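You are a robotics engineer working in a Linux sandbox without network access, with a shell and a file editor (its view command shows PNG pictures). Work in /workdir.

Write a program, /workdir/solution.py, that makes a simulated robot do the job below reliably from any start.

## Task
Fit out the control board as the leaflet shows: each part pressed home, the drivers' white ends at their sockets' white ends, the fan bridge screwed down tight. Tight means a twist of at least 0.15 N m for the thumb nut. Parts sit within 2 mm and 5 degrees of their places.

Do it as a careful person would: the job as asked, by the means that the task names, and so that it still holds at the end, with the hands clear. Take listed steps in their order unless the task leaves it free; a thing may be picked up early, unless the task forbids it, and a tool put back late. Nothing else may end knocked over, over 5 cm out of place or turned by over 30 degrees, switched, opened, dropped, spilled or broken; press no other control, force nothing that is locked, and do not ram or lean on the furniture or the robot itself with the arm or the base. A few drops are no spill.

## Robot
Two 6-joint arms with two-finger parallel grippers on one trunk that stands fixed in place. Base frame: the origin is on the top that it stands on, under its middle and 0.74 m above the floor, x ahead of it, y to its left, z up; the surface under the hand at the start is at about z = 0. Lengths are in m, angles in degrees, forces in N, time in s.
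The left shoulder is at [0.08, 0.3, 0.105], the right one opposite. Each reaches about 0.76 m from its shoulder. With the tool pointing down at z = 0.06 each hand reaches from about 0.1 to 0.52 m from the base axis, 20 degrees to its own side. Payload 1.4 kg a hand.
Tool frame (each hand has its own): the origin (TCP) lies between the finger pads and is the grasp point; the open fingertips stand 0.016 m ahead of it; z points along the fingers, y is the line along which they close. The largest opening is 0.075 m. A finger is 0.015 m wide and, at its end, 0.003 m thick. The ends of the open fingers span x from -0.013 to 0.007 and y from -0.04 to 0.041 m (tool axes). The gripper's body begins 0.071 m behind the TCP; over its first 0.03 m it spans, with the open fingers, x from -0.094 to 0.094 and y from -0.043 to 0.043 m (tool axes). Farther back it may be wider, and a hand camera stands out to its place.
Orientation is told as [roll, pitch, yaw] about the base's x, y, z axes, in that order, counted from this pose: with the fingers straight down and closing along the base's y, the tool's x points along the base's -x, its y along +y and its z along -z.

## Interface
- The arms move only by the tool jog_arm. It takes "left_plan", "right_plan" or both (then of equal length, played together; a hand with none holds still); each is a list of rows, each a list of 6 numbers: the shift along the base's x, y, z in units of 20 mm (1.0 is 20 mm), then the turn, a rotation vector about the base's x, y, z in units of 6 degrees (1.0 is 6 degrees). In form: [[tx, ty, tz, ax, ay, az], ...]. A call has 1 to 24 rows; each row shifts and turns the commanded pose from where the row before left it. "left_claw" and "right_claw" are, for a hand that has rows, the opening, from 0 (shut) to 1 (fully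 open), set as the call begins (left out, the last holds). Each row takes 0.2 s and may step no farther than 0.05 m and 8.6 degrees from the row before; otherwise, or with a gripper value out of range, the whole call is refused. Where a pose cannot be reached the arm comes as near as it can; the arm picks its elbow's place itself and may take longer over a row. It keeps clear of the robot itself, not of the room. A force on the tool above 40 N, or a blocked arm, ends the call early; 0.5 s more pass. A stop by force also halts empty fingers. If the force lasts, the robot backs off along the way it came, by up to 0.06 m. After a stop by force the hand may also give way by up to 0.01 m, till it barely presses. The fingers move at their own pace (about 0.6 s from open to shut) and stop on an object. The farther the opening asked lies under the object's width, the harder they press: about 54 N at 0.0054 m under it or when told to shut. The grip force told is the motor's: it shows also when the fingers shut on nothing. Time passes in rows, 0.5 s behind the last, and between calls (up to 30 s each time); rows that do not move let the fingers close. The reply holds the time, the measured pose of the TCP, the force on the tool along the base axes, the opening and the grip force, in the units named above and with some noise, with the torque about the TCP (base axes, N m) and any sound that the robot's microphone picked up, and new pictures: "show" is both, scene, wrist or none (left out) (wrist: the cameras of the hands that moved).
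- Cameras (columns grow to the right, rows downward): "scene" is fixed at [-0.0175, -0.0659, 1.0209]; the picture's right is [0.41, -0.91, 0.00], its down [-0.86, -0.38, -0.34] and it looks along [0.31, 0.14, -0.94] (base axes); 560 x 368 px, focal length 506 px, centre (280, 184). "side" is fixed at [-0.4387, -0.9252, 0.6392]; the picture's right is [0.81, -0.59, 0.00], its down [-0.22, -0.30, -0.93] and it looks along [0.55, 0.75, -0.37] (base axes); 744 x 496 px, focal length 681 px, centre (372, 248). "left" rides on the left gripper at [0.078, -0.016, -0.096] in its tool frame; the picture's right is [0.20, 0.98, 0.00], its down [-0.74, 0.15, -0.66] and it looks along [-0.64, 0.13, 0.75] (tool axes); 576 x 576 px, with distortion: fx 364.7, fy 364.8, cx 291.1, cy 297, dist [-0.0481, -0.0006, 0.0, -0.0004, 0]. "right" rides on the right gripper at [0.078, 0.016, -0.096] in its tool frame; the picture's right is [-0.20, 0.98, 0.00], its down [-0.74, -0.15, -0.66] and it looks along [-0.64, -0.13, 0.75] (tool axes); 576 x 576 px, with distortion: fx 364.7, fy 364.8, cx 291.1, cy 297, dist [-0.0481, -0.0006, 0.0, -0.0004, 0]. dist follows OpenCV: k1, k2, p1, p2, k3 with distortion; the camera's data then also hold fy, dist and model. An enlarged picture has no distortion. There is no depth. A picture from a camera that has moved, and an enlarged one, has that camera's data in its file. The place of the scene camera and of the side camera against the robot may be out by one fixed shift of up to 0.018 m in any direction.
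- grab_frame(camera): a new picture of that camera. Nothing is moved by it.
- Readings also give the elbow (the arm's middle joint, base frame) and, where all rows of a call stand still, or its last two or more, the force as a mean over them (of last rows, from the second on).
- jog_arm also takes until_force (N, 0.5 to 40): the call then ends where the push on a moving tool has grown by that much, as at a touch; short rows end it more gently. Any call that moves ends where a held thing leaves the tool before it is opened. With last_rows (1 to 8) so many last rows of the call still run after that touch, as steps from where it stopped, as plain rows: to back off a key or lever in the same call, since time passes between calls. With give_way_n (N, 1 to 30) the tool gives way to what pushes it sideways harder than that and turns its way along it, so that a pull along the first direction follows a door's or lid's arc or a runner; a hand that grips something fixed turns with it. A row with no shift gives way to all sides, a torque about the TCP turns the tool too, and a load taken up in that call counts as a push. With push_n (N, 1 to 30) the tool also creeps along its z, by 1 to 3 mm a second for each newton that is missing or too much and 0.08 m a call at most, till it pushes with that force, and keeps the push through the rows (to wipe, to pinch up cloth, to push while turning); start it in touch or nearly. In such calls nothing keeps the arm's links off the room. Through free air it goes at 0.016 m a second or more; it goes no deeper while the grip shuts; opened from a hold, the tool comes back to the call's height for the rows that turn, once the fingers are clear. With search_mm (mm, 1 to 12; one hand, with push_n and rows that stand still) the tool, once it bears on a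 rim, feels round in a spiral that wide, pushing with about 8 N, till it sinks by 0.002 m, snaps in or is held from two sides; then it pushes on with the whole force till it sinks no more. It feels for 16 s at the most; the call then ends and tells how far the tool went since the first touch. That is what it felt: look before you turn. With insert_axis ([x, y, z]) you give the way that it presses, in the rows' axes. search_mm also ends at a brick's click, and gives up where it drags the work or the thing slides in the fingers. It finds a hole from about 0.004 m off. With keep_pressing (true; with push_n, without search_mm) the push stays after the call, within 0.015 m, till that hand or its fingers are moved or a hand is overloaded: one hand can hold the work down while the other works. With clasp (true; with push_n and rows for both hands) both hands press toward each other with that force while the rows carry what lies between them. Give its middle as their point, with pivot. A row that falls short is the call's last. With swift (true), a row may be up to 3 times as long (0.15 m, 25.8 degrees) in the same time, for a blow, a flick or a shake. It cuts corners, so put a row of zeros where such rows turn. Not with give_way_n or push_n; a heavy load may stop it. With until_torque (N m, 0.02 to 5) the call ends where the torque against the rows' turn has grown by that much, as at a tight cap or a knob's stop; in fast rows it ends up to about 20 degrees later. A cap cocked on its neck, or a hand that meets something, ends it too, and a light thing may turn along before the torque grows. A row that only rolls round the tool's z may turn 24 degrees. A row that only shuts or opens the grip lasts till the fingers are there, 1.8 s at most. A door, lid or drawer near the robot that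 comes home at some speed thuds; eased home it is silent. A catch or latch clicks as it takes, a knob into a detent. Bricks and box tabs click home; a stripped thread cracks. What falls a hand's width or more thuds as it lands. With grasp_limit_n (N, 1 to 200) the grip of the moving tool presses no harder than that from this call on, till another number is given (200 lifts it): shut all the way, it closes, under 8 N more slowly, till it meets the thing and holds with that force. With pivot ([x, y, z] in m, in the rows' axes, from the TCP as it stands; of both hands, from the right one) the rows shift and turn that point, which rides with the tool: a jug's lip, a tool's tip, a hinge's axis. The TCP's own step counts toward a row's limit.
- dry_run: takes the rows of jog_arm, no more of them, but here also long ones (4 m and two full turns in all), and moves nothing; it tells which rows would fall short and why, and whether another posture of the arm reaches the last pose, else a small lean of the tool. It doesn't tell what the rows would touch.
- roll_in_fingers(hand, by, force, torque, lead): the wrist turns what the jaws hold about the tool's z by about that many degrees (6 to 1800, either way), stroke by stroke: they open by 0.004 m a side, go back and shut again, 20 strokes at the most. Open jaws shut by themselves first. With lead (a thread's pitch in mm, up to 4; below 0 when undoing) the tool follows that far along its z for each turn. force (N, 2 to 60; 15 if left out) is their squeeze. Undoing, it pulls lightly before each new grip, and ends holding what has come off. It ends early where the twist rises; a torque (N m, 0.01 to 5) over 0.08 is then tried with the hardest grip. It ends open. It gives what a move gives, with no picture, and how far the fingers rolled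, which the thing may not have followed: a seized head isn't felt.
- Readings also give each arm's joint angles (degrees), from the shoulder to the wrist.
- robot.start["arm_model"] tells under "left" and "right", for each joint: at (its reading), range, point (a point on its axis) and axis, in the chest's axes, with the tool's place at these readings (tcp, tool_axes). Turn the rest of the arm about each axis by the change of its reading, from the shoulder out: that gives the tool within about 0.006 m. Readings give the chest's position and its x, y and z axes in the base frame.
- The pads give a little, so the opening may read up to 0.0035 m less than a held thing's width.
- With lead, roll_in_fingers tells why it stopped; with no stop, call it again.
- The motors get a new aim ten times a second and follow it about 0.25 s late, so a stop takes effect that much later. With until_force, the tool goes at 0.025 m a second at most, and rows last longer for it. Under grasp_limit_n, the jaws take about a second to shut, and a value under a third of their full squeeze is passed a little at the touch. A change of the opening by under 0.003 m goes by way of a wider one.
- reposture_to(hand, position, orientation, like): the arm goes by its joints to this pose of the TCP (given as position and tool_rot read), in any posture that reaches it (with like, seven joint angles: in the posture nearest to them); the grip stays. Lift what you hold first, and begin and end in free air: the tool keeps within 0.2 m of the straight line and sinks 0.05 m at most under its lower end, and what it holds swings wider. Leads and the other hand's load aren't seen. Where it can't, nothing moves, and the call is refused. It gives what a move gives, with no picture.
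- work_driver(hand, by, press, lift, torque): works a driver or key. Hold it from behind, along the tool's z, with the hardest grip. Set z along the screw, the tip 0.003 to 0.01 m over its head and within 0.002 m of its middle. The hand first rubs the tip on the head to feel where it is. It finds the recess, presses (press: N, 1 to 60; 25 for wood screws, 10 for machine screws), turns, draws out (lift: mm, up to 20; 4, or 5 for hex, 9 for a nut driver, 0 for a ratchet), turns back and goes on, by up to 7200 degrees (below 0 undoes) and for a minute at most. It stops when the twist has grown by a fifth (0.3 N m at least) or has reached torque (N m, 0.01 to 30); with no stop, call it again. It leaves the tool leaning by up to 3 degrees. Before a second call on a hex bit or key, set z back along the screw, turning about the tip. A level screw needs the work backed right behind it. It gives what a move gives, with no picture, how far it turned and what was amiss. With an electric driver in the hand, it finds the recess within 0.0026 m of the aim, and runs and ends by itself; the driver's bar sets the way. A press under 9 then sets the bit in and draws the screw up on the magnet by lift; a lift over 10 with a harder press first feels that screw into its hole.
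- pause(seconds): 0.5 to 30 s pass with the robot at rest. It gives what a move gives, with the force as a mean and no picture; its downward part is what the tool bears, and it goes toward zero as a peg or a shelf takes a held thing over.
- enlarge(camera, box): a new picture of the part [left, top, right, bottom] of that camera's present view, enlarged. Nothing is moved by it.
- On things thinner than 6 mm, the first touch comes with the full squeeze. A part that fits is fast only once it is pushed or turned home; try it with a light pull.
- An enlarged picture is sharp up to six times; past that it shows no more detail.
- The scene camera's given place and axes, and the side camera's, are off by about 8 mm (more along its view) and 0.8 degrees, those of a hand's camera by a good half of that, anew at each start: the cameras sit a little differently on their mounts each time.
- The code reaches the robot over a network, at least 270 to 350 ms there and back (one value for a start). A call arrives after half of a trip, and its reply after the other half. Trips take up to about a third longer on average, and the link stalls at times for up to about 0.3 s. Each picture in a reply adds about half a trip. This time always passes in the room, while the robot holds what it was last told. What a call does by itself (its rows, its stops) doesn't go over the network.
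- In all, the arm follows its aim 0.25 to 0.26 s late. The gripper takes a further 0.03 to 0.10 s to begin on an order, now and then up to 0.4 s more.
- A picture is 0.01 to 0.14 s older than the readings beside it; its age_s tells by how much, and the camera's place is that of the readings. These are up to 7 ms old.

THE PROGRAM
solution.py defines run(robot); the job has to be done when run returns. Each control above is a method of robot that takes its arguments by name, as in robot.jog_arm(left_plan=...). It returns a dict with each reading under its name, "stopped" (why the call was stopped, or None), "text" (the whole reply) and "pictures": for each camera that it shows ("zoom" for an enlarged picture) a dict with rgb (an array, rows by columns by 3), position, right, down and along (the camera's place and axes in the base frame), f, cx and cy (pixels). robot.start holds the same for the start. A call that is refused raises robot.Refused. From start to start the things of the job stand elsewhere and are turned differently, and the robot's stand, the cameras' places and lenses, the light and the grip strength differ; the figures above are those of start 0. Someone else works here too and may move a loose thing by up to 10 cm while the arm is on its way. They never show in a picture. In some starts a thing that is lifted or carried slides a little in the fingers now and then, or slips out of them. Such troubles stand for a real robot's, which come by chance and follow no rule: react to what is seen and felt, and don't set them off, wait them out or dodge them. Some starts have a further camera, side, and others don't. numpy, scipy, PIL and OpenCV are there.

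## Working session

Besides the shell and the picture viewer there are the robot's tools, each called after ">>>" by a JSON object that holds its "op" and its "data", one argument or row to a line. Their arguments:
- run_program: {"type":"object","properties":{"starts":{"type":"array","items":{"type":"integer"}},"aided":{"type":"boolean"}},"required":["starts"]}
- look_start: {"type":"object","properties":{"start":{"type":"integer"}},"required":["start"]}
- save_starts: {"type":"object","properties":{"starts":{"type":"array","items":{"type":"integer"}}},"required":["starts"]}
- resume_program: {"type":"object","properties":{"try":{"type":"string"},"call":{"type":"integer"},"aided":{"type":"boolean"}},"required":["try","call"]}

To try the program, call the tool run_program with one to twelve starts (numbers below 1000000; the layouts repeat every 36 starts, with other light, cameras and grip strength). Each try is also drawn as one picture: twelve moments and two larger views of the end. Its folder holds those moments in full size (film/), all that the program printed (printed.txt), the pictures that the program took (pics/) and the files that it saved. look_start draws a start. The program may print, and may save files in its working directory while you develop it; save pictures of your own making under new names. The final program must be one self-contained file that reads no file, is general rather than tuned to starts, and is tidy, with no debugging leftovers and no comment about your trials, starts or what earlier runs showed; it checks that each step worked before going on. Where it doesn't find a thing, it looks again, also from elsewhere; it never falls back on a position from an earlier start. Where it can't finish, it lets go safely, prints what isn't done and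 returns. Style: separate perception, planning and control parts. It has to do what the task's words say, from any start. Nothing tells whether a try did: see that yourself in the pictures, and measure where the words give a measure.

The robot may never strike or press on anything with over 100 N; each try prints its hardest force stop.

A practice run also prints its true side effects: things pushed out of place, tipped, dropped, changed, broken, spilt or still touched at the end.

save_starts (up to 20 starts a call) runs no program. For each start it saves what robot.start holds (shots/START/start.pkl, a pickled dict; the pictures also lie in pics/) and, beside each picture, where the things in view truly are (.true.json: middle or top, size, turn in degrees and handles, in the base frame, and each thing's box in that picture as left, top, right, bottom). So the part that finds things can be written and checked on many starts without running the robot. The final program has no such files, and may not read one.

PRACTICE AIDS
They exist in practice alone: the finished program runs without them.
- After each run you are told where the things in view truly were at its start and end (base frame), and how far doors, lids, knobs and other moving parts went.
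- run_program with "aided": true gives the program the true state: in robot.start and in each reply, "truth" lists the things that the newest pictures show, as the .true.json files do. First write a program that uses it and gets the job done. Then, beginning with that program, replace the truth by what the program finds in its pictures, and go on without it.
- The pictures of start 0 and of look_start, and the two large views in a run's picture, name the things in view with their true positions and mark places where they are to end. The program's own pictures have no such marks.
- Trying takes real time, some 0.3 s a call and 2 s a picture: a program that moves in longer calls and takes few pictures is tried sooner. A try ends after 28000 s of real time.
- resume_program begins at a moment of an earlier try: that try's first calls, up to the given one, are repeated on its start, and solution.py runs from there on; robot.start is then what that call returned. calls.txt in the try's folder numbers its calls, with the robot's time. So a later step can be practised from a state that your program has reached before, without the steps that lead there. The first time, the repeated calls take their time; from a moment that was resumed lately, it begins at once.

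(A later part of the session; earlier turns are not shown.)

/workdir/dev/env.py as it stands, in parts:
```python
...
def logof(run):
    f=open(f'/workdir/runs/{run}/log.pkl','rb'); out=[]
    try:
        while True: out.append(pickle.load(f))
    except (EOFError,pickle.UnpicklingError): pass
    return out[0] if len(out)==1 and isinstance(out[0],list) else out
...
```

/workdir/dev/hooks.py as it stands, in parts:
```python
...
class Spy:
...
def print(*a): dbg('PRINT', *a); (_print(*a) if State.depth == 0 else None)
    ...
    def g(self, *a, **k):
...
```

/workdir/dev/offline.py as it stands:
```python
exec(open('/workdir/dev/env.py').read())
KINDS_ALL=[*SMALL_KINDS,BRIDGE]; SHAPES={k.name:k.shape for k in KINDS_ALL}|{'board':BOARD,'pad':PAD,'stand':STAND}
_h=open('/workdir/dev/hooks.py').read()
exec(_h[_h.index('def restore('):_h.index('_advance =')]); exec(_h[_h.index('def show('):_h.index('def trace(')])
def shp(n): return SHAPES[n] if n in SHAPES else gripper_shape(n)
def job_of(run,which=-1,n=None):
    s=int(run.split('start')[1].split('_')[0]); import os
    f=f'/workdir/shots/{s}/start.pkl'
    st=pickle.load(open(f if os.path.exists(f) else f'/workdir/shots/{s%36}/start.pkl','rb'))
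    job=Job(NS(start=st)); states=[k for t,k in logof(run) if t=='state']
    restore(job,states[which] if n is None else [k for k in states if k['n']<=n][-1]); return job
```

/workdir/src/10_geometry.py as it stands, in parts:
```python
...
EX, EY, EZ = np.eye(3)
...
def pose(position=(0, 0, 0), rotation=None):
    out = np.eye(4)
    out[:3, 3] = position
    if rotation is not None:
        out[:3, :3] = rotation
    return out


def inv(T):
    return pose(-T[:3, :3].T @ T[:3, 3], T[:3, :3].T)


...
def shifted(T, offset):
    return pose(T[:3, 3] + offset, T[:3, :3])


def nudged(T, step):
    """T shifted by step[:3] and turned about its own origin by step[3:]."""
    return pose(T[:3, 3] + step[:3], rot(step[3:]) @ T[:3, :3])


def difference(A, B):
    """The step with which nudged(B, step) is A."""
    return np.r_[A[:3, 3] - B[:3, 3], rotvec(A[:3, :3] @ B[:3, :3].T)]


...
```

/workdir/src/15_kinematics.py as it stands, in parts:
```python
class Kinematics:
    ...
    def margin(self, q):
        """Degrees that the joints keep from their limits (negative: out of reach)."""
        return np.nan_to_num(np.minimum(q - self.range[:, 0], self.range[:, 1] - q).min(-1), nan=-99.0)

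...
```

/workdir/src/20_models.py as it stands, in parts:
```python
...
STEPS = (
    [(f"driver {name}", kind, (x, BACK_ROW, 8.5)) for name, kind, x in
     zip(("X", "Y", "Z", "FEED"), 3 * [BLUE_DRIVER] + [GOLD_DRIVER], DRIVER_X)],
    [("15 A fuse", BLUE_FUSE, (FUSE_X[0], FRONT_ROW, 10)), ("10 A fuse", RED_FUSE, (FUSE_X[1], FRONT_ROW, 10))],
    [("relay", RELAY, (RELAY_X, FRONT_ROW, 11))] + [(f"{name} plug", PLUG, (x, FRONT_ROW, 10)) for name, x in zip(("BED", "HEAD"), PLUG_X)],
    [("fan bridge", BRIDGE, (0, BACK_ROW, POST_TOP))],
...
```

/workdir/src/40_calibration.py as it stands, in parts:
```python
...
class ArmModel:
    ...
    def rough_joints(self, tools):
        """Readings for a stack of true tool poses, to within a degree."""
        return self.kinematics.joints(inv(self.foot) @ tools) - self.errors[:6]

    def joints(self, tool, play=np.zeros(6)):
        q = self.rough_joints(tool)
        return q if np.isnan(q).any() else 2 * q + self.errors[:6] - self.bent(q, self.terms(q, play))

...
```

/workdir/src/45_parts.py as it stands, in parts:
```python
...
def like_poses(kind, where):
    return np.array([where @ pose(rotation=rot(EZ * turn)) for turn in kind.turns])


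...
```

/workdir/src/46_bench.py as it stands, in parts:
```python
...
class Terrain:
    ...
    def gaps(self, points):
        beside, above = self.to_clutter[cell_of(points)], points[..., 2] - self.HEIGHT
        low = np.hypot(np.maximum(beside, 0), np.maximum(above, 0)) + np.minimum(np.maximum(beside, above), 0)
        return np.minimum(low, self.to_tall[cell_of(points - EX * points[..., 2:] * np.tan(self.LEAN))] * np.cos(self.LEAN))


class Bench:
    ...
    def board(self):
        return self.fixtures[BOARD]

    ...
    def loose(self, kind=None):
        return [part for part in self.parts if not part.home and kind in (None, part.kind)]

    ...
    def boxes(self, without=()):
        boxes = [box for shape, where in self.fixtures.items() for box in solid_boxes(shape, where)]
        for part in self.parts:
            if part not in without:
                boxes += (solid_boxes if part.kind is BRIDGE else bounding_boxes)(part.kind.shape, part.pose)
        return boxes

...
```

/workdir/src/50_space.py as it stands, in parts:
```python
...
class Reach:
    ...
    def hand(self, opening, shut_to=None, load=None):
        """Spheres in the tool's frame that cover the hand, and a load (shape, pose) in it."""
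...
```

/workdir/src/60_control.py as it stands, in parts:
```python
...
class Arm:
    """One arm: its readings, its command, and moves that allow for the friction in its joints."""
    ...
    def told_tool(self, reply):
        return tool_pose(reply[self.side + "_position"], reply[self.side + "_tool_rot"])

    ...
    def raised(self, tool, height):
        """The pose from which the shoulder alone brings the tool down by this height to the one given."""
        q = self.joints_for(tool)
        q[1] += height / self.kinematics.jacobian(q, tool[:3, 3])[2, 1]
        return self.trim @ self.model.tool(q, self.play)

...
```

```bash
cd /workdir && cat > dev/joints.py <<'E'
exec(open('/workdir/dev/offline.py').read())
run,side,a,b=sys.argv[1],sys.argv[2],int(sys.argv[3]),int(sys.argv[4])
job=job_of(run,n=a); L=logof(run); n0=max(k['n'] for t,k in L if t=='state' and k['n']<=a); arm=job.trunk.arms[side=='right']; cmd=arm.command; K=arm.kinematics; q=arm.q
print('lead',arm.lead)
for t,k in L:
    if t=='call' and n0<k['n']<=b and k['args'].get(side+'_plan'):
        aims=[]
        for row in k['args'][side+'_plan']: cmd=nudged(cmd,np.array(row)*Arm.ROW); aims.append(K.joints(cmd))
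        new=K.joints(arm.told_tool(k['reply']))
        if k['n']>=a: print(k['n'],'push',np.round(aims[max(len(aims)-2,0)]-q,2),'moved',np.round(new-q,2),'rest',np.round(aims[-1]-new,2))
        q=new
print(q)
E
python3 dev/joints.py 021_start93 left 650 670; python3 dev/joints.py 021_start93 left 700 718;  sed -n '128,160p' runs/021_start104/debug.txt | grep -v measure_load | cut -c1-150
```

```text
lead {-1: array([-0.42, -0.86, -0.61, -0.52, -0.48, -0.34]), 1: array([0.44, 0.74, 0.62, 0.56, 0.46, 0.4 ])}
650 push [-0.48  1.59  2.13 -3.98  0.79  0.69] moved [-0.13  1.18  1.43 -3.14  0.45  0.5 ] rest [ 0.08 -0.39  0.06 -0.28 -0.14 -0.18]
651 push [ 0.01 -0.06  0.01 -0.91 -0.63  0.03] moved [ 0.12  0.04  0.07 -0.27 -0.11  0.07] rest [-0.12 -0.1  -0.05 -0.1  -0.05 -0.06]
652 push [ 0.01 -0.07  0.01 -0.02 -0.02 -1.75] moved [-0.05 -0.11  0.04  0.03 -0.12 -1.14] rest [ 0.06  0.04 -0.02 -0.07  0.11 -0.24]
653 push [ 0.01 -0.07  0.01 -0.86 -0.02  1.48] moved [ 0.08 -0.02  0.06 -0.41  0.08  1.19] rest [-0.07 -0.05 -0.06  0.13 -0.1  -0.14]
655 push [ 0.02 -0.04 -0.19 -0.37 -0.85 -0.77] moved [-0.13 -0.04  0.05  0.26 -0.42 -0.64] rest [ 0.15 -0.01 -0.24 -0.08  0.05  0.27]
656 push [ 0.01 -0.07  0.01 -1.01 -0.01  0.  ] moved [ 0.11  0.06 -0.06 -0.43  0.08  0.14] rest [-0.09 -0.12  0.07 -0.02 -0.08 -0.13]
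658 push [ 0.06 -0.08 -0.16  0.51 -0.08 -1.14] moved [-0.03  0.04 -0.1   0.68 -0.08 -0.85] rest [ 0.08 -0.13 -0.05 -0.14 -0.01  0.06]
659 push [ 0.   -0.06  0.01 -0.92 -0.01  1.27] moved [-0.01 -0.06  0.14 -0.34  0.03  0.91] rest [ 0.02 -0.01 -0.12 -0.   -0.03  0.04]
660 push [ 0.01 -1.21 -0.01  0.02 -0.01 -1.11] moved [-0.1  -0.58 -0.08  0.03  0.02 -1.04] rest [ 0.11  0.18  0.08 -0.04 -0.02  0.26]
661 push [ 0.01 -0.01  0.   -0.02 -0.59  1.07] moved [-0.04 -0.05  0.09 -0.13 -0.33  0.57] rest [ 0.04  0.03 -0.08  0.11  0.2   0.21]
663 push [ 0.07  1.25 -0.13 -0.46  0.69  0.98] moved [ 0.07  0.73 -0.1  -0.1   0.16  0.39] rest [ 0.02 -0.24 -0.04  0.22  0.11  0.29]
664 push [ 0.02 -0.07  0.01  0.06  0.68  0.98] moved [ 0.09  0.02  0.01 -0.04  0.17  0.77] rest [-0.08 -0.07 -0.    0.06  0.07 -0.17]
666 push [ 0.07 -1.16 -0.08  0.53 -0.02 -1.21] moved [ 0.02 -0.47 -0.    0.38 -0.11 -0.92] rest [ 0.04  0.02 -0.06  0.12  0.08  0.01]
668 push [ 0.03 -0.09 -0.06 -0.46  0.05  0.24] moved [ 0.02 -0.03  0.04 -0.21  0.07 -0.06] rest [ 0.   -0.06 -0.09  0.25 -0.02  0.29]
670 push [ 0.04 -0.11 -0.09 -0.14  0.01  0.9 ] moved [ 0.04  0.02 -0.02  0.05  0.01  0.51] rest [ 0.   -0.12 -0.09  0.3   0.    0.09]
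[  76.06    7.42  126.24   24.72  129.78 -109.35]
lead {-1: array([-0.42, -0.63, -0.61, -0.3 , -0.37, -0.25]), 1: array([0.44, 0.66, 0.62, 0.56, 0.5 , 0.4 ])}
700 push [ 0.01 -0.01  0.02 -0.9  -0.52 -0.6 ] moved [-0.01 -0.14  0.09 -0.37 -0.35 -0.5 ] rest [ 0.02  0.13 -0.08 -0.02  0.26  0.28]
701 push [ 0.   -0.    0.02 -0.75  0.09  0.63] moved [ 0.03  0.08 -0.01 -0.61  0.03  0.27] rest [-0.02 -0.1   0.03  0.39  0.07  0.05]
702 push [ 0.02 -0.01  0.01  0.88  0.1   0.07] moved [ 0.06  0.01  0.1  -0.12 -0.03 -0.08] rest [-0.06 -0.01 -0.09  0.52  0.12  0.14]
703 push [ 0.   -0.01  0.03  0.85  0.63  0.05] moved [ 0.08  0.07 -0.15  0.45  0.03  0.19] rest [-0.06 -0.08  0.17 -0.07  0.21 -0.11]
705 push [ 0.06 -0.14 -0.07 -0.01  0.9  -0.16] moved [ 0.07  0.03 -0.02  0.11  0.25  0.13] rest [-0.01 -0.17 -0.03  0.31  0.24  0.02]
706 push [-0.   -0.01  0.02  0.13  0.92  0.66] moved [-0.03  0.06 -0.18  0.51  0.19  0.66] rest [ 0.04 -0.05  0.2  -0.38  0.31 -0.31]
707 push [ 0.01  0.    0.01  0.13  0.76 -1.45] moved [-0.15 -0.23  0.29 -0.33 -0.06 -1.6 ] rest [ 0.16  0.23 -0.28  0.48  0.37  0.45]
709 push [ 0.1  -0.   -0.14 -0.27  0.23  1.1 ] moved [ 0.08  0.11 -0.1   0.15  0.11  0.7 ] rest [ 0.02 -0.12 -0.01 -0.01  0.13  0.17]
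710 push [ 0.01 -0.02  0.01 -0.58  0.21  0.1 ] moved [-0.05 -0.08  0.04 -0.41  0.01 -0.1 ] rest [ 0.06  0.09 -0.04  0.24  0.2   0.18]
712 push [ 0.08 -0.07 -0.09  0.06  0.23 -0.07] moved [ 0.03  0.08 -0.13  0.25  0.04  0.19] rest [ 0.05 -0.14  0.04  0.2   0.19 -0.01]
714 push [ 0.07 -0.12  0.05 -0.21  0.17 -0.29] moved [ 0.11  0.01  0.12 -0.29 -0.03 -0.13] rest [-0.02 -0.11 -0.11  0.51  0.21  0.14]
716 push [ 0.05 -0.13 -0.1   0.23  0.2  -0.09] moved [ 0.07 -0.    0.07 -0.11 -0.01 -0.05] rest [-0.02 -0.12 -0.2   0.72  0.21  0.22]
718 push [ 0.08 -0.07 -0.18  0.34  0.2   0.08] moved [-0.03  0.07 -0.12  0.19  0.02  0.09] rest [ 0.1  -0.14 -0.07  0.54  0.19  0.23]
[  80.34   11.89  133.31    9.56  145.8  -108.69]
 203  482     loose [340.7  71.3  14.5] [-10.1  13.5   2.4   0.1   0.6  14.6] lag 47 F[ 8.1  5.5 -1.6] gap 18.6 [-0.15, -0.12, -0.26]
 204  485     loose [340.2  73.3  14.3] [-10.6  15.5   2.1  -0.4   0.3 -11.1] lag 47 F[  0.  -11.6  -7.7] gap 18.6 [-0.22, 0.41, 0.31]
 205  487     loose [339.   73.8  14.3] [-11.9  16.    2.2   0.2   0.3  13.7] lag 47 F[ 1.8 -4.4 -8.1] gap 18.6 [-0.14, -0.11, -0.45]
 206  489     loose [339.3  74.4  14.5] [-11.6  16.6   2.4  -0.3   0.4 -11.3] lag 47 F[ -0.7 -13.2  -9.1] gap 18.6 [-0.2, 0.36, 0.26]
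 207  492     loose [338.4  75.5  15.1] [-12.5  17.7   2.9   0.5   0.3  13.7] lag 47 F[ 6.   0.7 -4.3] gap 18.6 [0.23, -0.18, -0.38]
 208  494     loose [338.3  76.8  15.3] [-12.5  19.    3.2  -0.2   0.6 -11.4] lag 46 F[ 9.4  3.6 -3.3] gap 18.6 [-0.22, 0.47, 0.26]
 209  496     loose [336.5  77.4  15.2] [-14.3  19.6   3.1   0.4   0.7  14.3] lag 47 F[ 6.8  1.7 -4.7] gap 18.6 [0.21, -0.21, -0.26]
 210  499     loose [336.7  79.1  15.5] [-14.2  21.3   3.3  -0.2   0.3 -11.2] lag 46 F[ 3.6 -5.5 -5.9] gap 18.6 [0.05, 0.46, 0.33]
 211  501     loose [334.6  79.9  15. ] [-16.3  22.1   2.9   0.5   0.8  14.8] lag 47 F[ 6.   0.4 -3.7] gap 18.6 [-0.15, 0.14, -0.22]
 212  504     loose [333.5  83.3  15.4] [-17.4  25.5   3.3   0.3   0.7 -11.5] lag 45 F[ 1.5 -6.  -5.9] gap 18.6 [-0.15, 0.16, 0.29]
 213  506     loose [328.7  85.2  15.3] [-22.1  27.4   3.2   0.3   1.   15.6] lag 45 F[ 5.8  2.7 -3.9] gap 18.6 [0.0, -0.15, -0.15]
 214  509     loose [332.3  87.2  15.6] [-18.6  29.5   3.4   0.2  -0.4 -12.6] lag 46 F[ 7.7  3.8 -4.5] gap 18.6 [-0.1, 0.1, 0.13]
 215  511     loose [326.8  87.6  15.1] [-24.   29.8   3.    0.1   1.3  16.1] lag 46 F[ 2.3 -2.2 -4.4] gap 18.6 [0.05, -0.16, -0.09]
 216  514     loose [331.2  90.3  15.1] [-19.7  32.5   3.    0.2  -0.6 -12.3] lag 46 F[ -0.5 -11.9  -9.8] gap 18.6 [0.03, -0.03, 0.14]
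 217  516     loose [322.  128.9  38.2] [-28.8  71.1  26.1   8.   -1.6  19.5] lag 4 F[ 1.   1.9 -0.3] gap 18.6 [0.0, 0.0, -0.02]
 220  520    pick -> right F[-2.3 -3.5 -1.1] gap 18.6 
 220  520    > insert right [374.4 -59.6  24.1]
 222  525      board #61 [-0.   0.8 -0.6] sup 0.79 n 1593
 225  531      board #63 [0.1 0.5 0.4] sup 0.73 n 1652
 229  537      board #65 [ 0.5 -0.2 -0.4] sup 0.73 n 1633
 232  541      board #67 [-0.3 -0.1  0.1] sup 0.74 n 1664
 237  549      board #69 [0.  0.1 0.1] sup 0.73 n 1661
 242  557      board #71 [ 0.1 -0.1 -0.1] sup 0.75 n 1632
 246  562      board #73 [-0.  -0.1  0.1] sup 0.73 n 1652
 249  569     SETBACK in line_up right [374.4 -59.6  24.1] : the gold driver could not be lined up
```

```bash
cd /workdir && cat src/40_calibration.py | sed -n 1,75p; cat > dev/t71.py <<'E'
exec(open('/workdir/dev/offline.py').read())
run,side,a,b=sys.argv[1],sys.argv[2],int(sys.argv[3]),int(sys.argv[4])
job=job_of(run,n=a); arm=job.trunk.arms[side=='right']; board=job.bench.board
name,kind,place=[s for st in STEPS for s in st if s[0]==sys.argv[5]][0]; seat=board@pose(place)
for t,k in logof(run):
    if t=='fit' and a<=k['call']<=b:
        if k['caller']=='measure_load': held=k['pose']
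        if k['caller']=='register':
            tool=board@inv(k['pose'])@k['view']['camera']@inv(arm.model.mount); tip=pose(EZ*kind.shape.lo[:,2].min())
            arm.trim=tool@inv(arm.model.tool(arm.model.joints(k['view']['camera']@inv(arm.model.mount),np.zeros(6))))
            goal=arm.raised(shifted(seat,EZ*kind.pins)@inv(held),3.5)
            print(k['call'],'tip-entry',np.round(difference(tool@held@tip,shifted(seat,EZ*kind.pins)@tip),1),'goal-entry',np.round(difference(goal@held@tip,shifted(seat,EZ*kind.pins)@tip),1))
E
python3 dev/t71.py 021_start93 left 648 670 'HEAD plug'; python3 dev/t71.py 021_start93 left 695 718 'HEAD plug';  python3 dev/t71.py 021_start104 right 221 249 'driver FEED'
```

```text
# ======================================================================================
# Perception: where the board, the hands and their cameras truly are
# ======================================================================================

class ArmModel:
    """The true pose of a tool and its camera, given the joint readings.

    The errors are, in groups of six: the joints' zeros, their gains, their play, their sag,
    the pose of the arm's foot, and the pose of the camera on the hand.
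    """
    USUAL = np.r_[np.zeros(12), -0.15, np.full(5, -0.04), np.zeros(18)]
    SPREAD = np.r_[1.2, 2, 2, 4, 2.5, 3.5, np.full(6, 0.35), np.full(6, 0.03), np.full(6, 0.4),
                   6, 6, 5, 0.6, 0.6, 0.05, 4, 4, 8, 0.5, 0.5, 0.5]

    def __init__(self, kinematics, told_mount):
        self.kinematics, self.told_mount = kinematics, told_mount
        self.adopt(self.USUAL.copy())

    def adopt(self, errors):
        self.errors = errors
        foot = pose(self.kinematics.base)
        self.foot = nudged(foot, errors[24:30]) @ inv(foot)
        self.mount = self.told_mount @ pose(errors[30:33], rot(errors[33:]))

    def terms(self, q, play):
        """What each joint's zero, gain, play and sag are multiplied by."""
        weight = apply(self.kinematics.forward(q), (-35, 0, -85))
        levers = np.degrees(self.kinematics.jacobian(q, weight)[2]) / 200
        return np.array([np.ones(6), (q - (0, 20, 90, 40, 90, 0)) / 100, play, levers])

    def bent(self, q, terms):
        return q + np.sum(self.errors[:24].reshape(4, 6) * terms, axis=0)

    def tool(self, q, play=np.zeros(6)):
        return self.foot @ self.kinematics.forward(self.bent(q, self.terms(q, play)))

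    def rough_joints(self, tools):
        """Readings for a stack of true tool poses, to within a degree."""
        return self.kinematics.joints(inv(self.foot) @ tools) - self.errors[:6]

    def joints(self, tool, play=np.zeros(6)):
        q = self.rough_joints(tool)
        return q if np.isnan(q).any() else 2 * q + self.errors[:6] - self.bent(q, self.terms(q, play))

    def sensitivity(self, q, terms, point):
        """The camera's pose, and how a point that rides with it moves with each error."""
        bent = self.bent(q, terms)
        camera = self.foot @ self.kinematics.forward(bent) @ self.mount
        joints = self.kinematics.jacobian(bent, apply(inv(self.foot), point))
        columns = [joints * row for row in terms]
        return camera, np.hstack(columns + [rigid_jacobian(pose(self.kinematics.base), point), rigid_jacobian(camera, point)])


def rigid_jacobian(frame, point):
    """Shift of a point and turn, per mm along and per degree about the axes of a frame that carries it."""
    axes = frame[:3, :3]
    return np.block([[axes, np.radians(np.cross(axes.T, point - frame[:3, 3])).T], [np.zeros((3, 3)), axes]])


class Calibration:
    """Finds the board's place and both arms' errors together from their views of the board."""

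    def __init__(self, models):
        self.models, self.board, self.sightings, self.mounts = models, None, [], {}
        spreads = np.r_[100, 100, 30, np.concatenate([m.SPREAD for m in models])]
        self.prior = np.diag(spreads ** -2.0)
        self.information = self.prior

    def columns(self, model):
        first = 3 + len(model.SPREAD) * self.models.index(model)
        return np.r_[0:3, first:first + len(model.SPREAD)]

    def jacobian(self, model, q, terms):
649 tip-entry [-2.1  1.7 12.6  0.7  0.6 -0.4] goal-entry [ 0.2 -0.8  3.6 -0.6 -0.2  0. ]
654 tip-entry [ 0.5  0.9  3.7 -0.4  1.4  0.4] goal-entry [ 0.2 -0.8  3.6 -0.6 -0.2 -0. ]
657 tip-entry [ 0.4 -0.4  2.7 -0.5  0.2 -0. ] goal-entry [ 0.2 -0.8  3.6 -0.6 -0.2  0. ]
662 tip-entry [-0.2 -0.9  5.2 -0.7  0.3 -0.4] goal-entry [ 0.2 -0.8  3.6 -0.6 -0.2  0. ]
665 tip-entry [ 0.2  0.1  2.  -0.9  0.3  0.5] goal-entry [ 0.2 -0.8  3.6 -0.6 -0.2  0. ]
667 tip-entry [-0.1  0.2  4.4 -0.4  0.1 -0.2] goal-entry [ 0.2 -0.8  3.6 -0.6 -0.2  0. ]
669 tip-entry [-0.  -0.2  4.6 -0.5  0.2 -0.2] goal-entry [ 0.2 -0.8  3.6 -0.6 -0.2  0. ]
697 tip-entry [-0.7  2.  13.3  1.   0.7 -0.1] goal-entry [ 0.2 -0.9  3.6 -0.7 -0.1  0. ]
704 tip-entry [-0.5 -0.8  3.3 -0.7  0.2 -0.2] goal-entry [ 0.2 -0.8  3.6 -0.7 -0.1  0. ]
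708 tip-entry [-0.1  0.8  4.1  0.1 -0.2 -0.4] goal-entry [ 0.2 -0.8  3.6 -0.7 -0.1  0. ]
711 tip-entry [ 0.2 -0.   4.7 -0.5 -0.4  0. ] goal-entry [ 0.2 -0.8  3.6 -0.7 -0.1  0. ]
713 tip-entry [ 0.2  0.   4.6 -0.5 -0.4 -0. ] goal-entry [ 0.2 -0.8  3.6 -0.7 -0.1  0. ]
715 tip-entry [ 0.2  0.   4.6 -0.6 -0.4 -0. ] goal-entry [ 0.2 -0.8  3.6 -0.7 -0.1  0. ]
717 tip-entry [ 0.2  0.   4.6 -0.6 -0.4 -0. ] goal-entry [ 0.2 -0.8  3.6 -0.7 -0.1  0. ]
222 tip-entry [-1.6  0.8 14.4 -5.5  0.5  0.3] goal-entry [ 0.5  0.4  3.5  0.3 -0.4  0. ]
225 tip-entry [ 0.6  1.8  2.  -0.  -0.4  0.3] goal-entry [ 0.5  0.4  3.5  0.3 -0.4  0. ]
229 tip-entry [ 0.1  2.2  4.5  0.1 -0.1  1.1] goal-entry [ 0.5  0.4  3.5  0.3 -0.4  0. ]
232 tip-entry [ 0.9  2.1  4.5  0.  -0.2  1. ] goal-entry [ 0.5  0.4  3.5  0.3 -0.4  0. ]
237 tip-entry [ 0.5  1.8  4.1 -0.1 -0.3  0.1] goal-entry [ 0.5  0.4  3.5  0.3 -0.4  0. ]
242 tip-entry [ 0.7  2.2  4.4 -0.2 -0.2 -0.9] goal-entry [ 0.5  0.4  3.5  0.3 -0.4  0. ]
246 tip-entry [ 0.5  2.4  4.3 -0.   0.   1. ] goal-entry [ 0.5  0.4  3.5  0.3 -0.4  0. ]
```

```bash
cd /workdir && cat > dev/t72.py <<'E'
exec(open('/workdir/dev/offline.py').read())
for run,side,n,name in (('021_start93','left',327,'15 A fuse'),('021_start83','left',731,'15 A fuse'),('021_start77','left',490,'10 A fuse')):
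    job=job_of(run,n=n); arm=job.trunk.arms[side=='right']; board=job.bench.board
    _,kind,place=[s for st in STEPS for s in st if s[0]==name][0]; seat=board@pose(place)
    held=[k['pose'] for t,k in logof(run) if t=='fit' and k['call']<=n and k['caller']=='measure_load'][-1]
    part=job.bench.loose(kind)[0]; boxes=job.trunk.boxes(arm,[part]); names=[str(np.round(x[0][:3,3]))+str(np.round(x[1])) for x in boxes]+['terrain','own','table']
    for s in like_poses(kind,seat):
        for h in (1,5.5):
            tool=(pose(EZ*h)@s@inv(held))[None]; g=arm.reach.gaps(tool,arm.reach.hand(20),boxes,6)[0]; q=arm.model.rough_joints(tool)[0]
            print(run,h,np.round(q),'margin %.1f'%arm.kinematics.margin(q),[(names[j],round(g[j],1)) for j in np.flatnonzero(g<2)])
E
python3 dev/t72.py; grep -n "plan.*fuse" runs/021_start*/debug.txt | grep final | cut -c1-200; sed -n '680,700p' runs/021_start93/debug.txt | cut -c1-220
```

```text
021_start93 1 [  43.   65.   36.  114.   59. -152.] margin -33.5 [('[304.  -3.  21.][11.  4.  5.]', np.float64(0.2))]
021_start93 5.5 [  43.   65.   34.  115.   59. -152.] margin -33.5 [('[304.  -3.  21.][11.  4.  5.]', np.float64(0.2))]
021_start93 1 [ 72.  14. 116.  21. 139.  61.] margin 39.0 [('[304.  -3.  21.][11.  4.  5.]', np.float64(0.2))]
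021_start93 5.5 [ 72.  14. 115.  22. 139.  61.] margin 39.0 [('[304.  -3.  21.][11.  4.  5.]', np.float64(0.2))]
021_start83 1 [  41.   nan   nan   nan   61. -152.] margin -99.0 [('[323. -12.  21.][11.  4.  5.]', np.float64(0.0))]
021_start83 5.5 [  41.   nan   nan   nan   61. -152.] margin -99.0 [('[323. -12.  21.][11.  4.  5.]', np.float64(0.0))]
021_start83 1 [ 66.  16. 116.  22. 135.  54.] margin 42.7 [('[323. -12.  21.][11.  4.  5.]', np.float64(0.0))]
021_start83 5.5 [ 66.  16. 116.  23. 135.  54.] margin 42.7 [('[323. -12.  21.][11.  4.  5.]', np.float64(0.0))]
021_start77 1 [  43.   nan   nan   nan   57. -153.] margin -99.0 [('[317. -47.  21.][11.  4.  5.]', np.float64(0.1))]
021_start77 5.5 [  43.   nan   nan   nan   57. -153.] margin -99.0 [('[317. -47.  21.][11.  4.  5.]', np.float64(0.1))]
021_start77 1 [ 67.  21. 108.  26. 134.  54.] margin 44.3 [('[317. -47.  21.][11.  4.  5.]', np.float64(0.1))]
021_start77 5.5 [ 67.  21. 107.  27. 134.  54.] margin 44.3 [('[317. -47.  21.][11.  4.  5.]', np.float64(0.1))]
runs/021_start104/debug.txt:307: 364  844    plan red fuse@[ 143. -107.    2.] up[ 0.  -1.   0.1]  -> Move(7.0 R w19+11 lean 36>-50 final up[0. 0. 1.] org[-3.3  0.  16. ])  (cpu 4)
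runs/021_start77/debug.txt:259: 411  951    plan blue fuse@[ 401. -182.    2.] up[0.  1.  0.1]  -> Move(7.0 R w19+11 lean 35>-50 final up[0. 0. 1.] org[-3.3  0.  16. ])  (cpu 4)
runs/021_start77/debug.txt:309: 479 1089    plan red fuse@[368. 180.   2.] up[0.  1.  0.1]  -> Move(7.0 L w19+11 lean 35>-50 final up[0. 0. 1.] org[-3.3  0.  16. ])  
runs/021_start77/debug.txt:325: 503 1135    plan red fuse@[365. 176.   2.] up[0.  1.  0.1]  -> Move(14.1 L w19+11 lean 36>-50 final up[0. 0. 1.] org[-3.3  0.  16. ])  
runs/021_start83/debug.txt:356: 539 1161    plan red fuse@[ 234. -106.    2.] up[ 0. -1.  0.]  -> Move(7.8 R w19+11 lean 34>-55 final up[0. 0. 1.] org[-0.9  0.  17.1])  (cpu 4)
runs/021_start83/debug.txt:483: 720 1503    plan blue fuse@[131. 135.   2.] up[0.  1.  0.1]  -> Move(7.0 L w19+11 lean 36>-50 final up[0. 0. 1.] org[-3.3  0.  16. ])  (cpu 4)
runs/021_start83/debug.txt:512: 763 1582    plan blue fuse@[126. 152.   2.] up[-0.   1.   0.1]  -> Move(7.0 L w19+11 lean 36>-50 final up[0. 0. 1.] org[-3.3  0.  16. ])  (cpu 4)
runs/021_start93/debug.txt:195: 315  723    plan blue fuse@[144.  91.   2.] up[-0.   1.   0.1]  -> Move(7.0 L w19+11 lean 35>-50 final up[0. 0. 1.] org[-3.3  0.  16. ])  
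runs/021_start93/debug.txt:231: 369  830    plan blue fuse@[ 206. -135.    2.] up[-0.  -1.   0.1]  -> Move(7.0 R w19+11 lean 35>-50 final up[0. 0. 1.] org[-3.3  0.  16. ])  
runs/021_start93/debug.txt:308: 483 1067    plan red fuse@[159. -14.   2.] up[0.  1.  0.1]  -> Move(7.1 R w19+11 lean 36>-50 final up[0. 0. 1.] org[-3.3  0.  16. ])  (cpu 6)
1054 2319      board #337 [ 0.1 -0.6  0. ] sup 0.70 n 539
1054 2319      seat #338 sup 0.80
1054 2319     check_seat left thumb nut@[360.  70.  66.] up[-0. -0.  1.] [359.3  71.2  50.6] -> [ 0.38 -0.71  4.61  0.92 -0.31 -0.47]  
1061 2343     twists 0.75/-3.6
1062 2343      board #339 [ 0.1 -0.   0. ] sup 0.74 n 557
1062 2343      seat #340 sup 0.82
1062 2343     check_seat left thumb nut@[360.  70.  66.] up[-0.  0.  1.] [359.3  71.2  50.6] -> [ 0.25 -0.53  4.29  0.46 -0.39  0.38]  
1065 2350      [jog_arm] stopped in row 13 (left hand): the held thing left the tool; the commanded pose is now the measured one
1065 2350     SETBACK in jog ([ 34.13  20.83  92.51  62.41  91.51 111.42] [ 34.    21.33  91.83  62.58  91.51 106.46] [33.8  22.44 90.34 62.97 91.52 98.84]) None : the left arm stopped early: stopped in row 13 (left hand
1066 2352     twists 
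1066 2352   PRINT left nut: the left arm stopped early: stopped in row 13 (left hand): the held thing left the tool; the commanded pose is now the measured one; trying again
1066 2352   > recover 
1068 2356   > advance thumb nut@[360.  71.  66.] up[-0.  0.  1.] [359.3  71.2  50.6]
1071 2359    board #341 [ 0.8 -0.  -1.2] sup 0.91 n 758
1072 2359    identify #342 thumb nut@[359.  71.  63.] up[ 0. -0.  1.] ev 85 lead 68 sup 0.81 low 52.3
1072 2359    > screw_down thumb nut@[359.  71.  63.] up[ 0. -0.  1.] [359.3  71.2  50.6]
1074 2365      board #343 [ 0.8 -1.  -0.3] sup 0.95 n 206
1074 2365      seat #344 sup 0.75
1074 2365     check_seat left thumb nut@[359.  71.  63.] up[ 0. -0.  1.] [359.3  71.2  50.6] -> [ 0.24 -0.07  1.04 -0.02 -0.98 -0.26]  
1081 2382     twists 0.55/-3.7 0.39/-2.7
1082 2382      board #345 [-1.3 -0.3 -0.5] sup 0.68 n 285/workdir/src/46_bench.py:19: RuntimeWarning: invalid value encountered in cast
  return tuple(np.clip(((points[..., k] - CELLS[0, 0, k]) / CELL + 0.5).astype(int), 0, NOWHERE.shape[k] - 1) for k in (0, 1))
```

```bash
cd /workdir; wc -l src/*.py; cat dev/build.sh; cat src/46_bench.py
```

```text
    20 src/00_head.py
   178 src/10_geometry.py
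    74 src/15_kinematics.py
   185 src/20_models.py
   266 src/30_fit.py
   177 src/40_calibration.py
   110 src/45_parts.py
   239 src/46_bench.py
   198 src/50_space.py
   207 src/55_grasps.py
   270 src/60_control.py
   248 src/70_eyes.py
   288 src/74_hands.py
   143 src/80_job.py
  2603 total
#!/bin/bash
# build.sh [dev files...]: sources, then any development additions
cd /workdir; cat src/*.py "$@" > solution.py; python3 -m py_compile solution.py && wc -l solution.py


# ======================================================================================
# Perception: maps of the bench
# ======================================================================================

CELL = 2.0
CELLS = np.stack(np.meshgrid(np.arange(0, 720, CELL), np.arange(-540, 540, CELL), indexing="ij"), -1)
NOWHERE = np.zeros(CELLS.shape[:2], bool)
WORK_AREA = (CELLS[..., 0] > 50) & (CELLS[..., 0] < 590) & (np.abs(CELLS[..., 1]) < 384)


def at_level(height):
    return np.dstack([CELLS, np.full(NOWHERE.shape, float(height))])


def cell_of(points):
    """Row and column of the cells under points."""
    return tuple(np.clip(((points[..., k] - CELLS[0, 0, k]) / CELL + 0.5).astype(int), 0, NOWHERE.shape[k] - 1) for k in (0, 1))


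def distance_to(mask):
    return np.minimum(cv2.distanceTransform(np.uint8(~mask), cv2.DIST_L2, 5), 1000) * CELL


def grown(mask, by):
    return distance_to(mask) <= by if by > 0 else distance_to(~mask) > -by


def hull_of(points):
    corners = cv2.convexHull(np.int32((points[:, :2] - CELLS[0, 0])[:, ::-1] / CELL + 0.5))
    return cv2.fillConvexPoly(np.zeros(NOWHERE.shape, np.uint8), corners, 1) > 0


def regions_of(mask, least):
    """The connected regions of a mask that are larger than so many mm2."""
    _, labels, stats, _ = cv2.connectedComponentsWithStats(np.uint8(mask), connectivity=4)
    return [labels == k for k in np.flatnonzero(stats[:, cv2.CC_STAT_AREA] * CELL ** 2 > least) if k]


def union(masks):
    return np.any([NOWHERE, *masks], axis=0)


def clear_pixels(view, blockers):
    """A mask, a sixth of the picture's size, of where the view isn't blocked."""
    grid = np.stack(np.meshgrid(*(np.arange(0, size, 6.0) for size in view.size)), -1)
    clear = ~view.hidden(grid.reshape(-1, 2), np.inf, blockers).reshape(grid.shape[:2])
    return cv2.erode(np.uint8(clear), np.ones((3, 3)), borderValue=0) > 0


def in_sight(view, clear, points):
    """Which points show in a view with these clear pixels, and not too slantwise."""
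    columns, rows = np.moveaxis(np.clip(view.pixels(points) / 6 + 0.5, 0, len(clear) - 1).astype(int), -1, 0)
    return clear[rows, columns] & (unit(view.camera[:3, 3] - points)[..., 2] > 0.62)


class Chart:
    """A wide view redrawn as a map: what it shows, where the bench is bare, and where leaflets stand."""

    def __init__(self, view, blockers):
        self.view, self.blockers, self.clear = view, blockers, clear_pixels(view, blockers)
        self.shown = in_sight(view, self.clear, at_level(0))
        image = self.level(0)
        brightness, saturation = image.mean(2), np.ptp(image, axis=2) / (image.max(2) + 1)
        slope = np.sqrt(sum(np.sum(cv2.Sobel(image, cv2.CV_32F, a, 1 - a) ** 2, axis=2) for a in (0, 1)) / 3) / 8
        smooth = self.shown & (slope < 0.035 * brightness + 0.5)
        grey, warmth = smooth & (saturation < 0.25), (image[..., 0] - image[..., 2]) / (brightness + 1)
        self.ground = np.percentile(np.r_[brightness[grey], 100], 35)
        dull = (saturation < 0.58) & (brightness > 0.55 * self.ground) & (brightness < 1.4 * self.ground)
        cream = (warmth > np.percentile(np.r_[warmth[grey & dull], 0], 30) + 0.11) & (saturation < 0.42) & (brightness > 0.85 * self.ground)
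        paper = grown(grown(self.shown & (cream | (brightness > 240)) & (CELLS[..., 0] > 430), 3), -3)
        self.paper = union(hull_of(CELLS[region]) for region in regions_of(grown(grown(paper, -3), 3), 3000))
        self.bare = union(regions_of(smooth & dull & ~cream & ~self.paper, 800))
        light = np.clip((brightness / self.ground - 1.1) / 0.25, 0, 1)
        pink = (image.argmin(2) == 1) & (image[..., 0] > 1.12 * image[..., 1]) & (saturation < 0.45)
        shades = {"pink": light * pink, "metal": light * (saturation < 0.3) * ~pink, "orange": likeness(image, "orange")}
        self.shades = {material: shade * (self.shown & ~self.paper) for material, shade in shades.items()}

    def level(self, height):
        return sample(self.view.blurred(1.0), self.view.pixels(at_level(height)))

    def shadow(self, corners, height):
        """The cells at this height in whose direction the view shows a thing with these corners."""
        eye = self.view.camera[:3, 3]
        return hull_of(eye + (corners - eye) * (height - eye[2]) / np.minimum(corners[:, 2:] - eye[2], -20))

    def marks(self, cue):
        """How much each cell shows a cue (a colour, a gleam or a nut's hole), and the height at which the cells are taken."""
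        if cue == "hole":
            height = NUT.shape.hi[:, 2].max()
            grey = self.level(height).mean(2)
            rings = [cv2.warpAffine(grey, np.c_[np.eye(2), offset / CELL], grey.shape[::-1]) for offset in circle(0, 0, 14, 12)]
            ring = np.min(rings, axis=0)
            return np.clip(1 - grey / (ring + 1), 0, 1) * (ring > 1.2 * self.ground), height
        image = self.level(10)
        behind = cv2.medianBlur(np.uint8(image), 25).astype(np.float32)
        apart = np.linalg.norm(image - behind, axis=2) > 0.25 * np.linalg.norm(behind, axis=2)
        gleaming = (np.ptp(image, axis=2) < 0.25 * image.max(2)) & (image.mean(2) > behind.mean(2))
        return np.float32(gleaming if cue == "gleam" else likeness(image, cue)) * apart, 10

    def seeds(self, cue, known):
        """Points that show a cue, the likeliest first, away from known things (their corners)."""
        marks, height = self.marks(cue)
        visible = in_sight(self.view, self.clear, at_level(height))
        marked = (marks > 0.3) & visible & ~self.paper & ~grown(union(self.shadow(corners, height) for corners in known), 3)
        usable, seeds = grown(visible, -10) & WORK_AREA, []
        for region in regions_of(grown(marked, 2), 0):
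            middle, worth = CELLS[region].mean(0), np.sum(marks[region]) * CELL ** 2
            if np.ptp(CELLS[region], axis=0).max() < 62 and usable[cell_of(middle)] and worth > (4 if cue == "hole" else 35):
                seeds.append((worth, self.view.on_level(self.view.pixels(np.r_[middle, height]), 10)))
        return [point for _, point in sorted(seeds, key=lambda seed: -seed[0])[:6]]


def top_view(shape, material, heading):
    """A pattern to match a shape by from above: positive on this material, negative round the shape."""
    span = np.arange(-int(shape.reach / 4 + 3), int(shape.reach / 4 + 4)) * 4.0
    grid = np.stack(np.meshgrid(span, span, indexing="ij"), -1)
    face, _ = shape.cast(pose((0, 0, 1e4), rot(EX * 180)) @ pose(rotation=rot(EZ * heading)), grid.reshape(-1, 2) * (1e-4, -1e-4))
    face = face.reshape(grid.shape[:2])
    inside = (face >= 0) & (shape.face_materials[face] == MATERIAL_INDEX[material])
    other = (cv2.dilate(np.uint8(face >= 0), np.ones((5, 5))) > 0) & ~inside
    return np.float32(inside / inside.sum() - other / other.sum())


@lru_cache(maxsize=None)
def top_views(shape, material):
    return [(heading, top_view(shape, material, heading)) for heading in range(0, 180, 4)]


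def flat_guesses(charts, shape, material):
    """The places and headings at which the charts together look most like a large flat thing."""
    seen = np.maximum(np.sum([chart.shown for chart in charts], axis=0), 1)
    layer = np.float32(np.sum([chart.shades[material] for chart in charts], axis=0) / seen)[::2, ::2]
    headings, patterns = zip(*top_views(shape, material))
    scores = np.array([cv2.filter2D(layer, -1, pattern, borderType=cv2.BORDER_CONSTANT) for pattern in patterns]) * WORK_AREA[::2, ::2]
    guesses = []
    while len(guesses) < 3 and scores.max() > 0.2:
        turn, row, column = np.unravel_index(scores.argmax(), scores.shape)
        guesses.append(pose((*CELLS[2 * row, 2 * column], 0), rot(EZ * headings[turn])))
        scores[:, np.linalg.norm(CELLS[::2, ::2] - guesses[-1][:2, 3], axis=2) < 70] = 0
    return guesses


def find_flat(charts, shape, material):
    """Fits a large flat thing where the charts show its colour; None if they don't."""
    fits = []
    for guess in flat_guesses(charts, shape, material):
        footprint = hull_of(apply(guess, shape.corners))
        for chart in sorted(charts, key=lambda each: -np.sum(each.shown & footprint))[:2]:
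            if np.sum(chart.shown & footprint) > 0.6 * footprint.sum():
                starts = [guess @ pose(rotation=rot(EZ * turn)) for turn in (0, 180)]
                fits += [fit_shape(chart.view, shape, start, belief((8, 8, 1), (0.4, 0.4, 5)), 8, chart.blockers) for start in starts]
    return max((fit for fit in fits if fit.support > 0.65 and fit.evidence > 90), key=lambda fit: fit.evidence, default=None)


class Terrain:
    """What may stand on the bench besides the known things: low clutter, and leaflets that lean back."""
    HEIGHT, LEAN = 42.0, np.radians(21)

    def __init__(self):
        self.free, self.shown, self.paper = NOWHERE, NOWHERE, NOWHERE
        self.update()

    def update(self):
        clutter = grown(grown(~self.free, -5), 4)
        tall = clutter & (self.paper | ~self.shown & (CELLS[..., 0] > 470))
        self.to_clutter, self.to_tall = (distance_to(mask) - distance_to(~mask) for mask in (clutter, grown(grown(tall, -8), 8)))

    def take(self, charts, known):
        """Takes in charts, and the corners of the things that are known."""
        explained = union(chart.shadow(corners, 0) & chart.shown for chart in charts for corners in known)
        explained |= union(hull_of(corners) for corners in known)
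        self.free = union([self.free, grown(explained, 8), *(chart.bare for chart in charts)])
        self.shown = union([self.shown, *(chart.shown for chart in charts)])
        self.paper = union([self.paper, *(chart.paper for chart in charts)])
        self.update()

    def gaps(self, points):
        beside, above = self.to_clutter[cell_of(points)], points[..., 2] - self.HEIGHT
        low = np.hypot(np.maximum(beside, 0), np.maximum(above, 0)) + np.minimum(np.maximum(beside, above), 0)
        return np.minimum(low, self.to_tall[cell_of(points - EX * points[..., 2:] * np.tan(self.LEAN))] * np.cos(self.LEAN))


class Bench:
    """All that is known of the bench: the board, the other fixtures by their shapes, the parts and the terrain."""

    def __init__(self):
        self.fixtures, self.parts, self.terrain, self.last_seen = {}, [], Terrain(), {}

    @property
    def board(self):
        return self.fixtures[BOARD]

    def missing(self, kind):
        return sum(each is kind for step in STEPS for _, each, _ in step) - sum(part.kind is kind for part in self.parts)

    def loose(self, kind=None):
        return [part for part in self.parts if not part.home and kind in (None, part.kind)]

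    def add(self, part):
        """Takes in a part; if that makes one too many, it is the nearest of its kind, which has been moved."""
        if not self.missing(part.kind):
            if not self.loose(part.kind):
                return
            self.parts.remove(min(self.loose(part.kind), key=lambda other: np.linalg.norm(other.middle - part.middle)))
        self.parts.append(part)

    def boxes(self, without=()):
        boxes = [box for shape, where in self.fixtures.items() for box in solid_boxes(shape, where)]
        for part in self.parts:
            if part not in without:
                boxes += (solid_boxes if part.kind is BRIDGE else bounding_boxes)(part.kind.shape, part.pose)
        return boxes

    def blockers(self, near, without=()):
        """The shapes that may hide something near a point."""
        things = [(part.kind.shape, part.pose) for part in self.parts if part not in without] + list(self.fixtures.items())
        return [(shape, where) for shape, where in things
                if shape not in without and np.linalg.norm(apply(where, shape.centre) - near) < shape.reach + 60]

    def outlines(self):
        """The corners of each thing."""
        return [part.corners for part in self.parts] + [apply(where, shape.corners) for shape, where in self.fixtures.items()]

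    def level_under(self, point):
        """The height of the table, or of the fixture's broad face that lies under a point."""
        levels = [0.0]
        for shape, where in self.fixtures.items():
            under = (np.abs(apply(inv(where), point) - (shape.lo + shape.hi) / 2) < (shape.hi - shape.lo) / 2)[:, :2].all(1)
            levels += list(shape.hi[under & ((shape.hi - shape.lo)[:, 0] > 100), 2] - shape.lo[:, 2].min())
        return max(levels)

    def ground(self, part):
        """Sets a part's height so that it rests on what is under it, if it nearly does."""
        lowest = part.corners[part.corners[:, 2].argmin()]
        drop = lowest[2] - self.level_under(lowest)
        if abs(drop) < 3.0:
            part.pose = shifted(part.pose, -EZ * drop)
```

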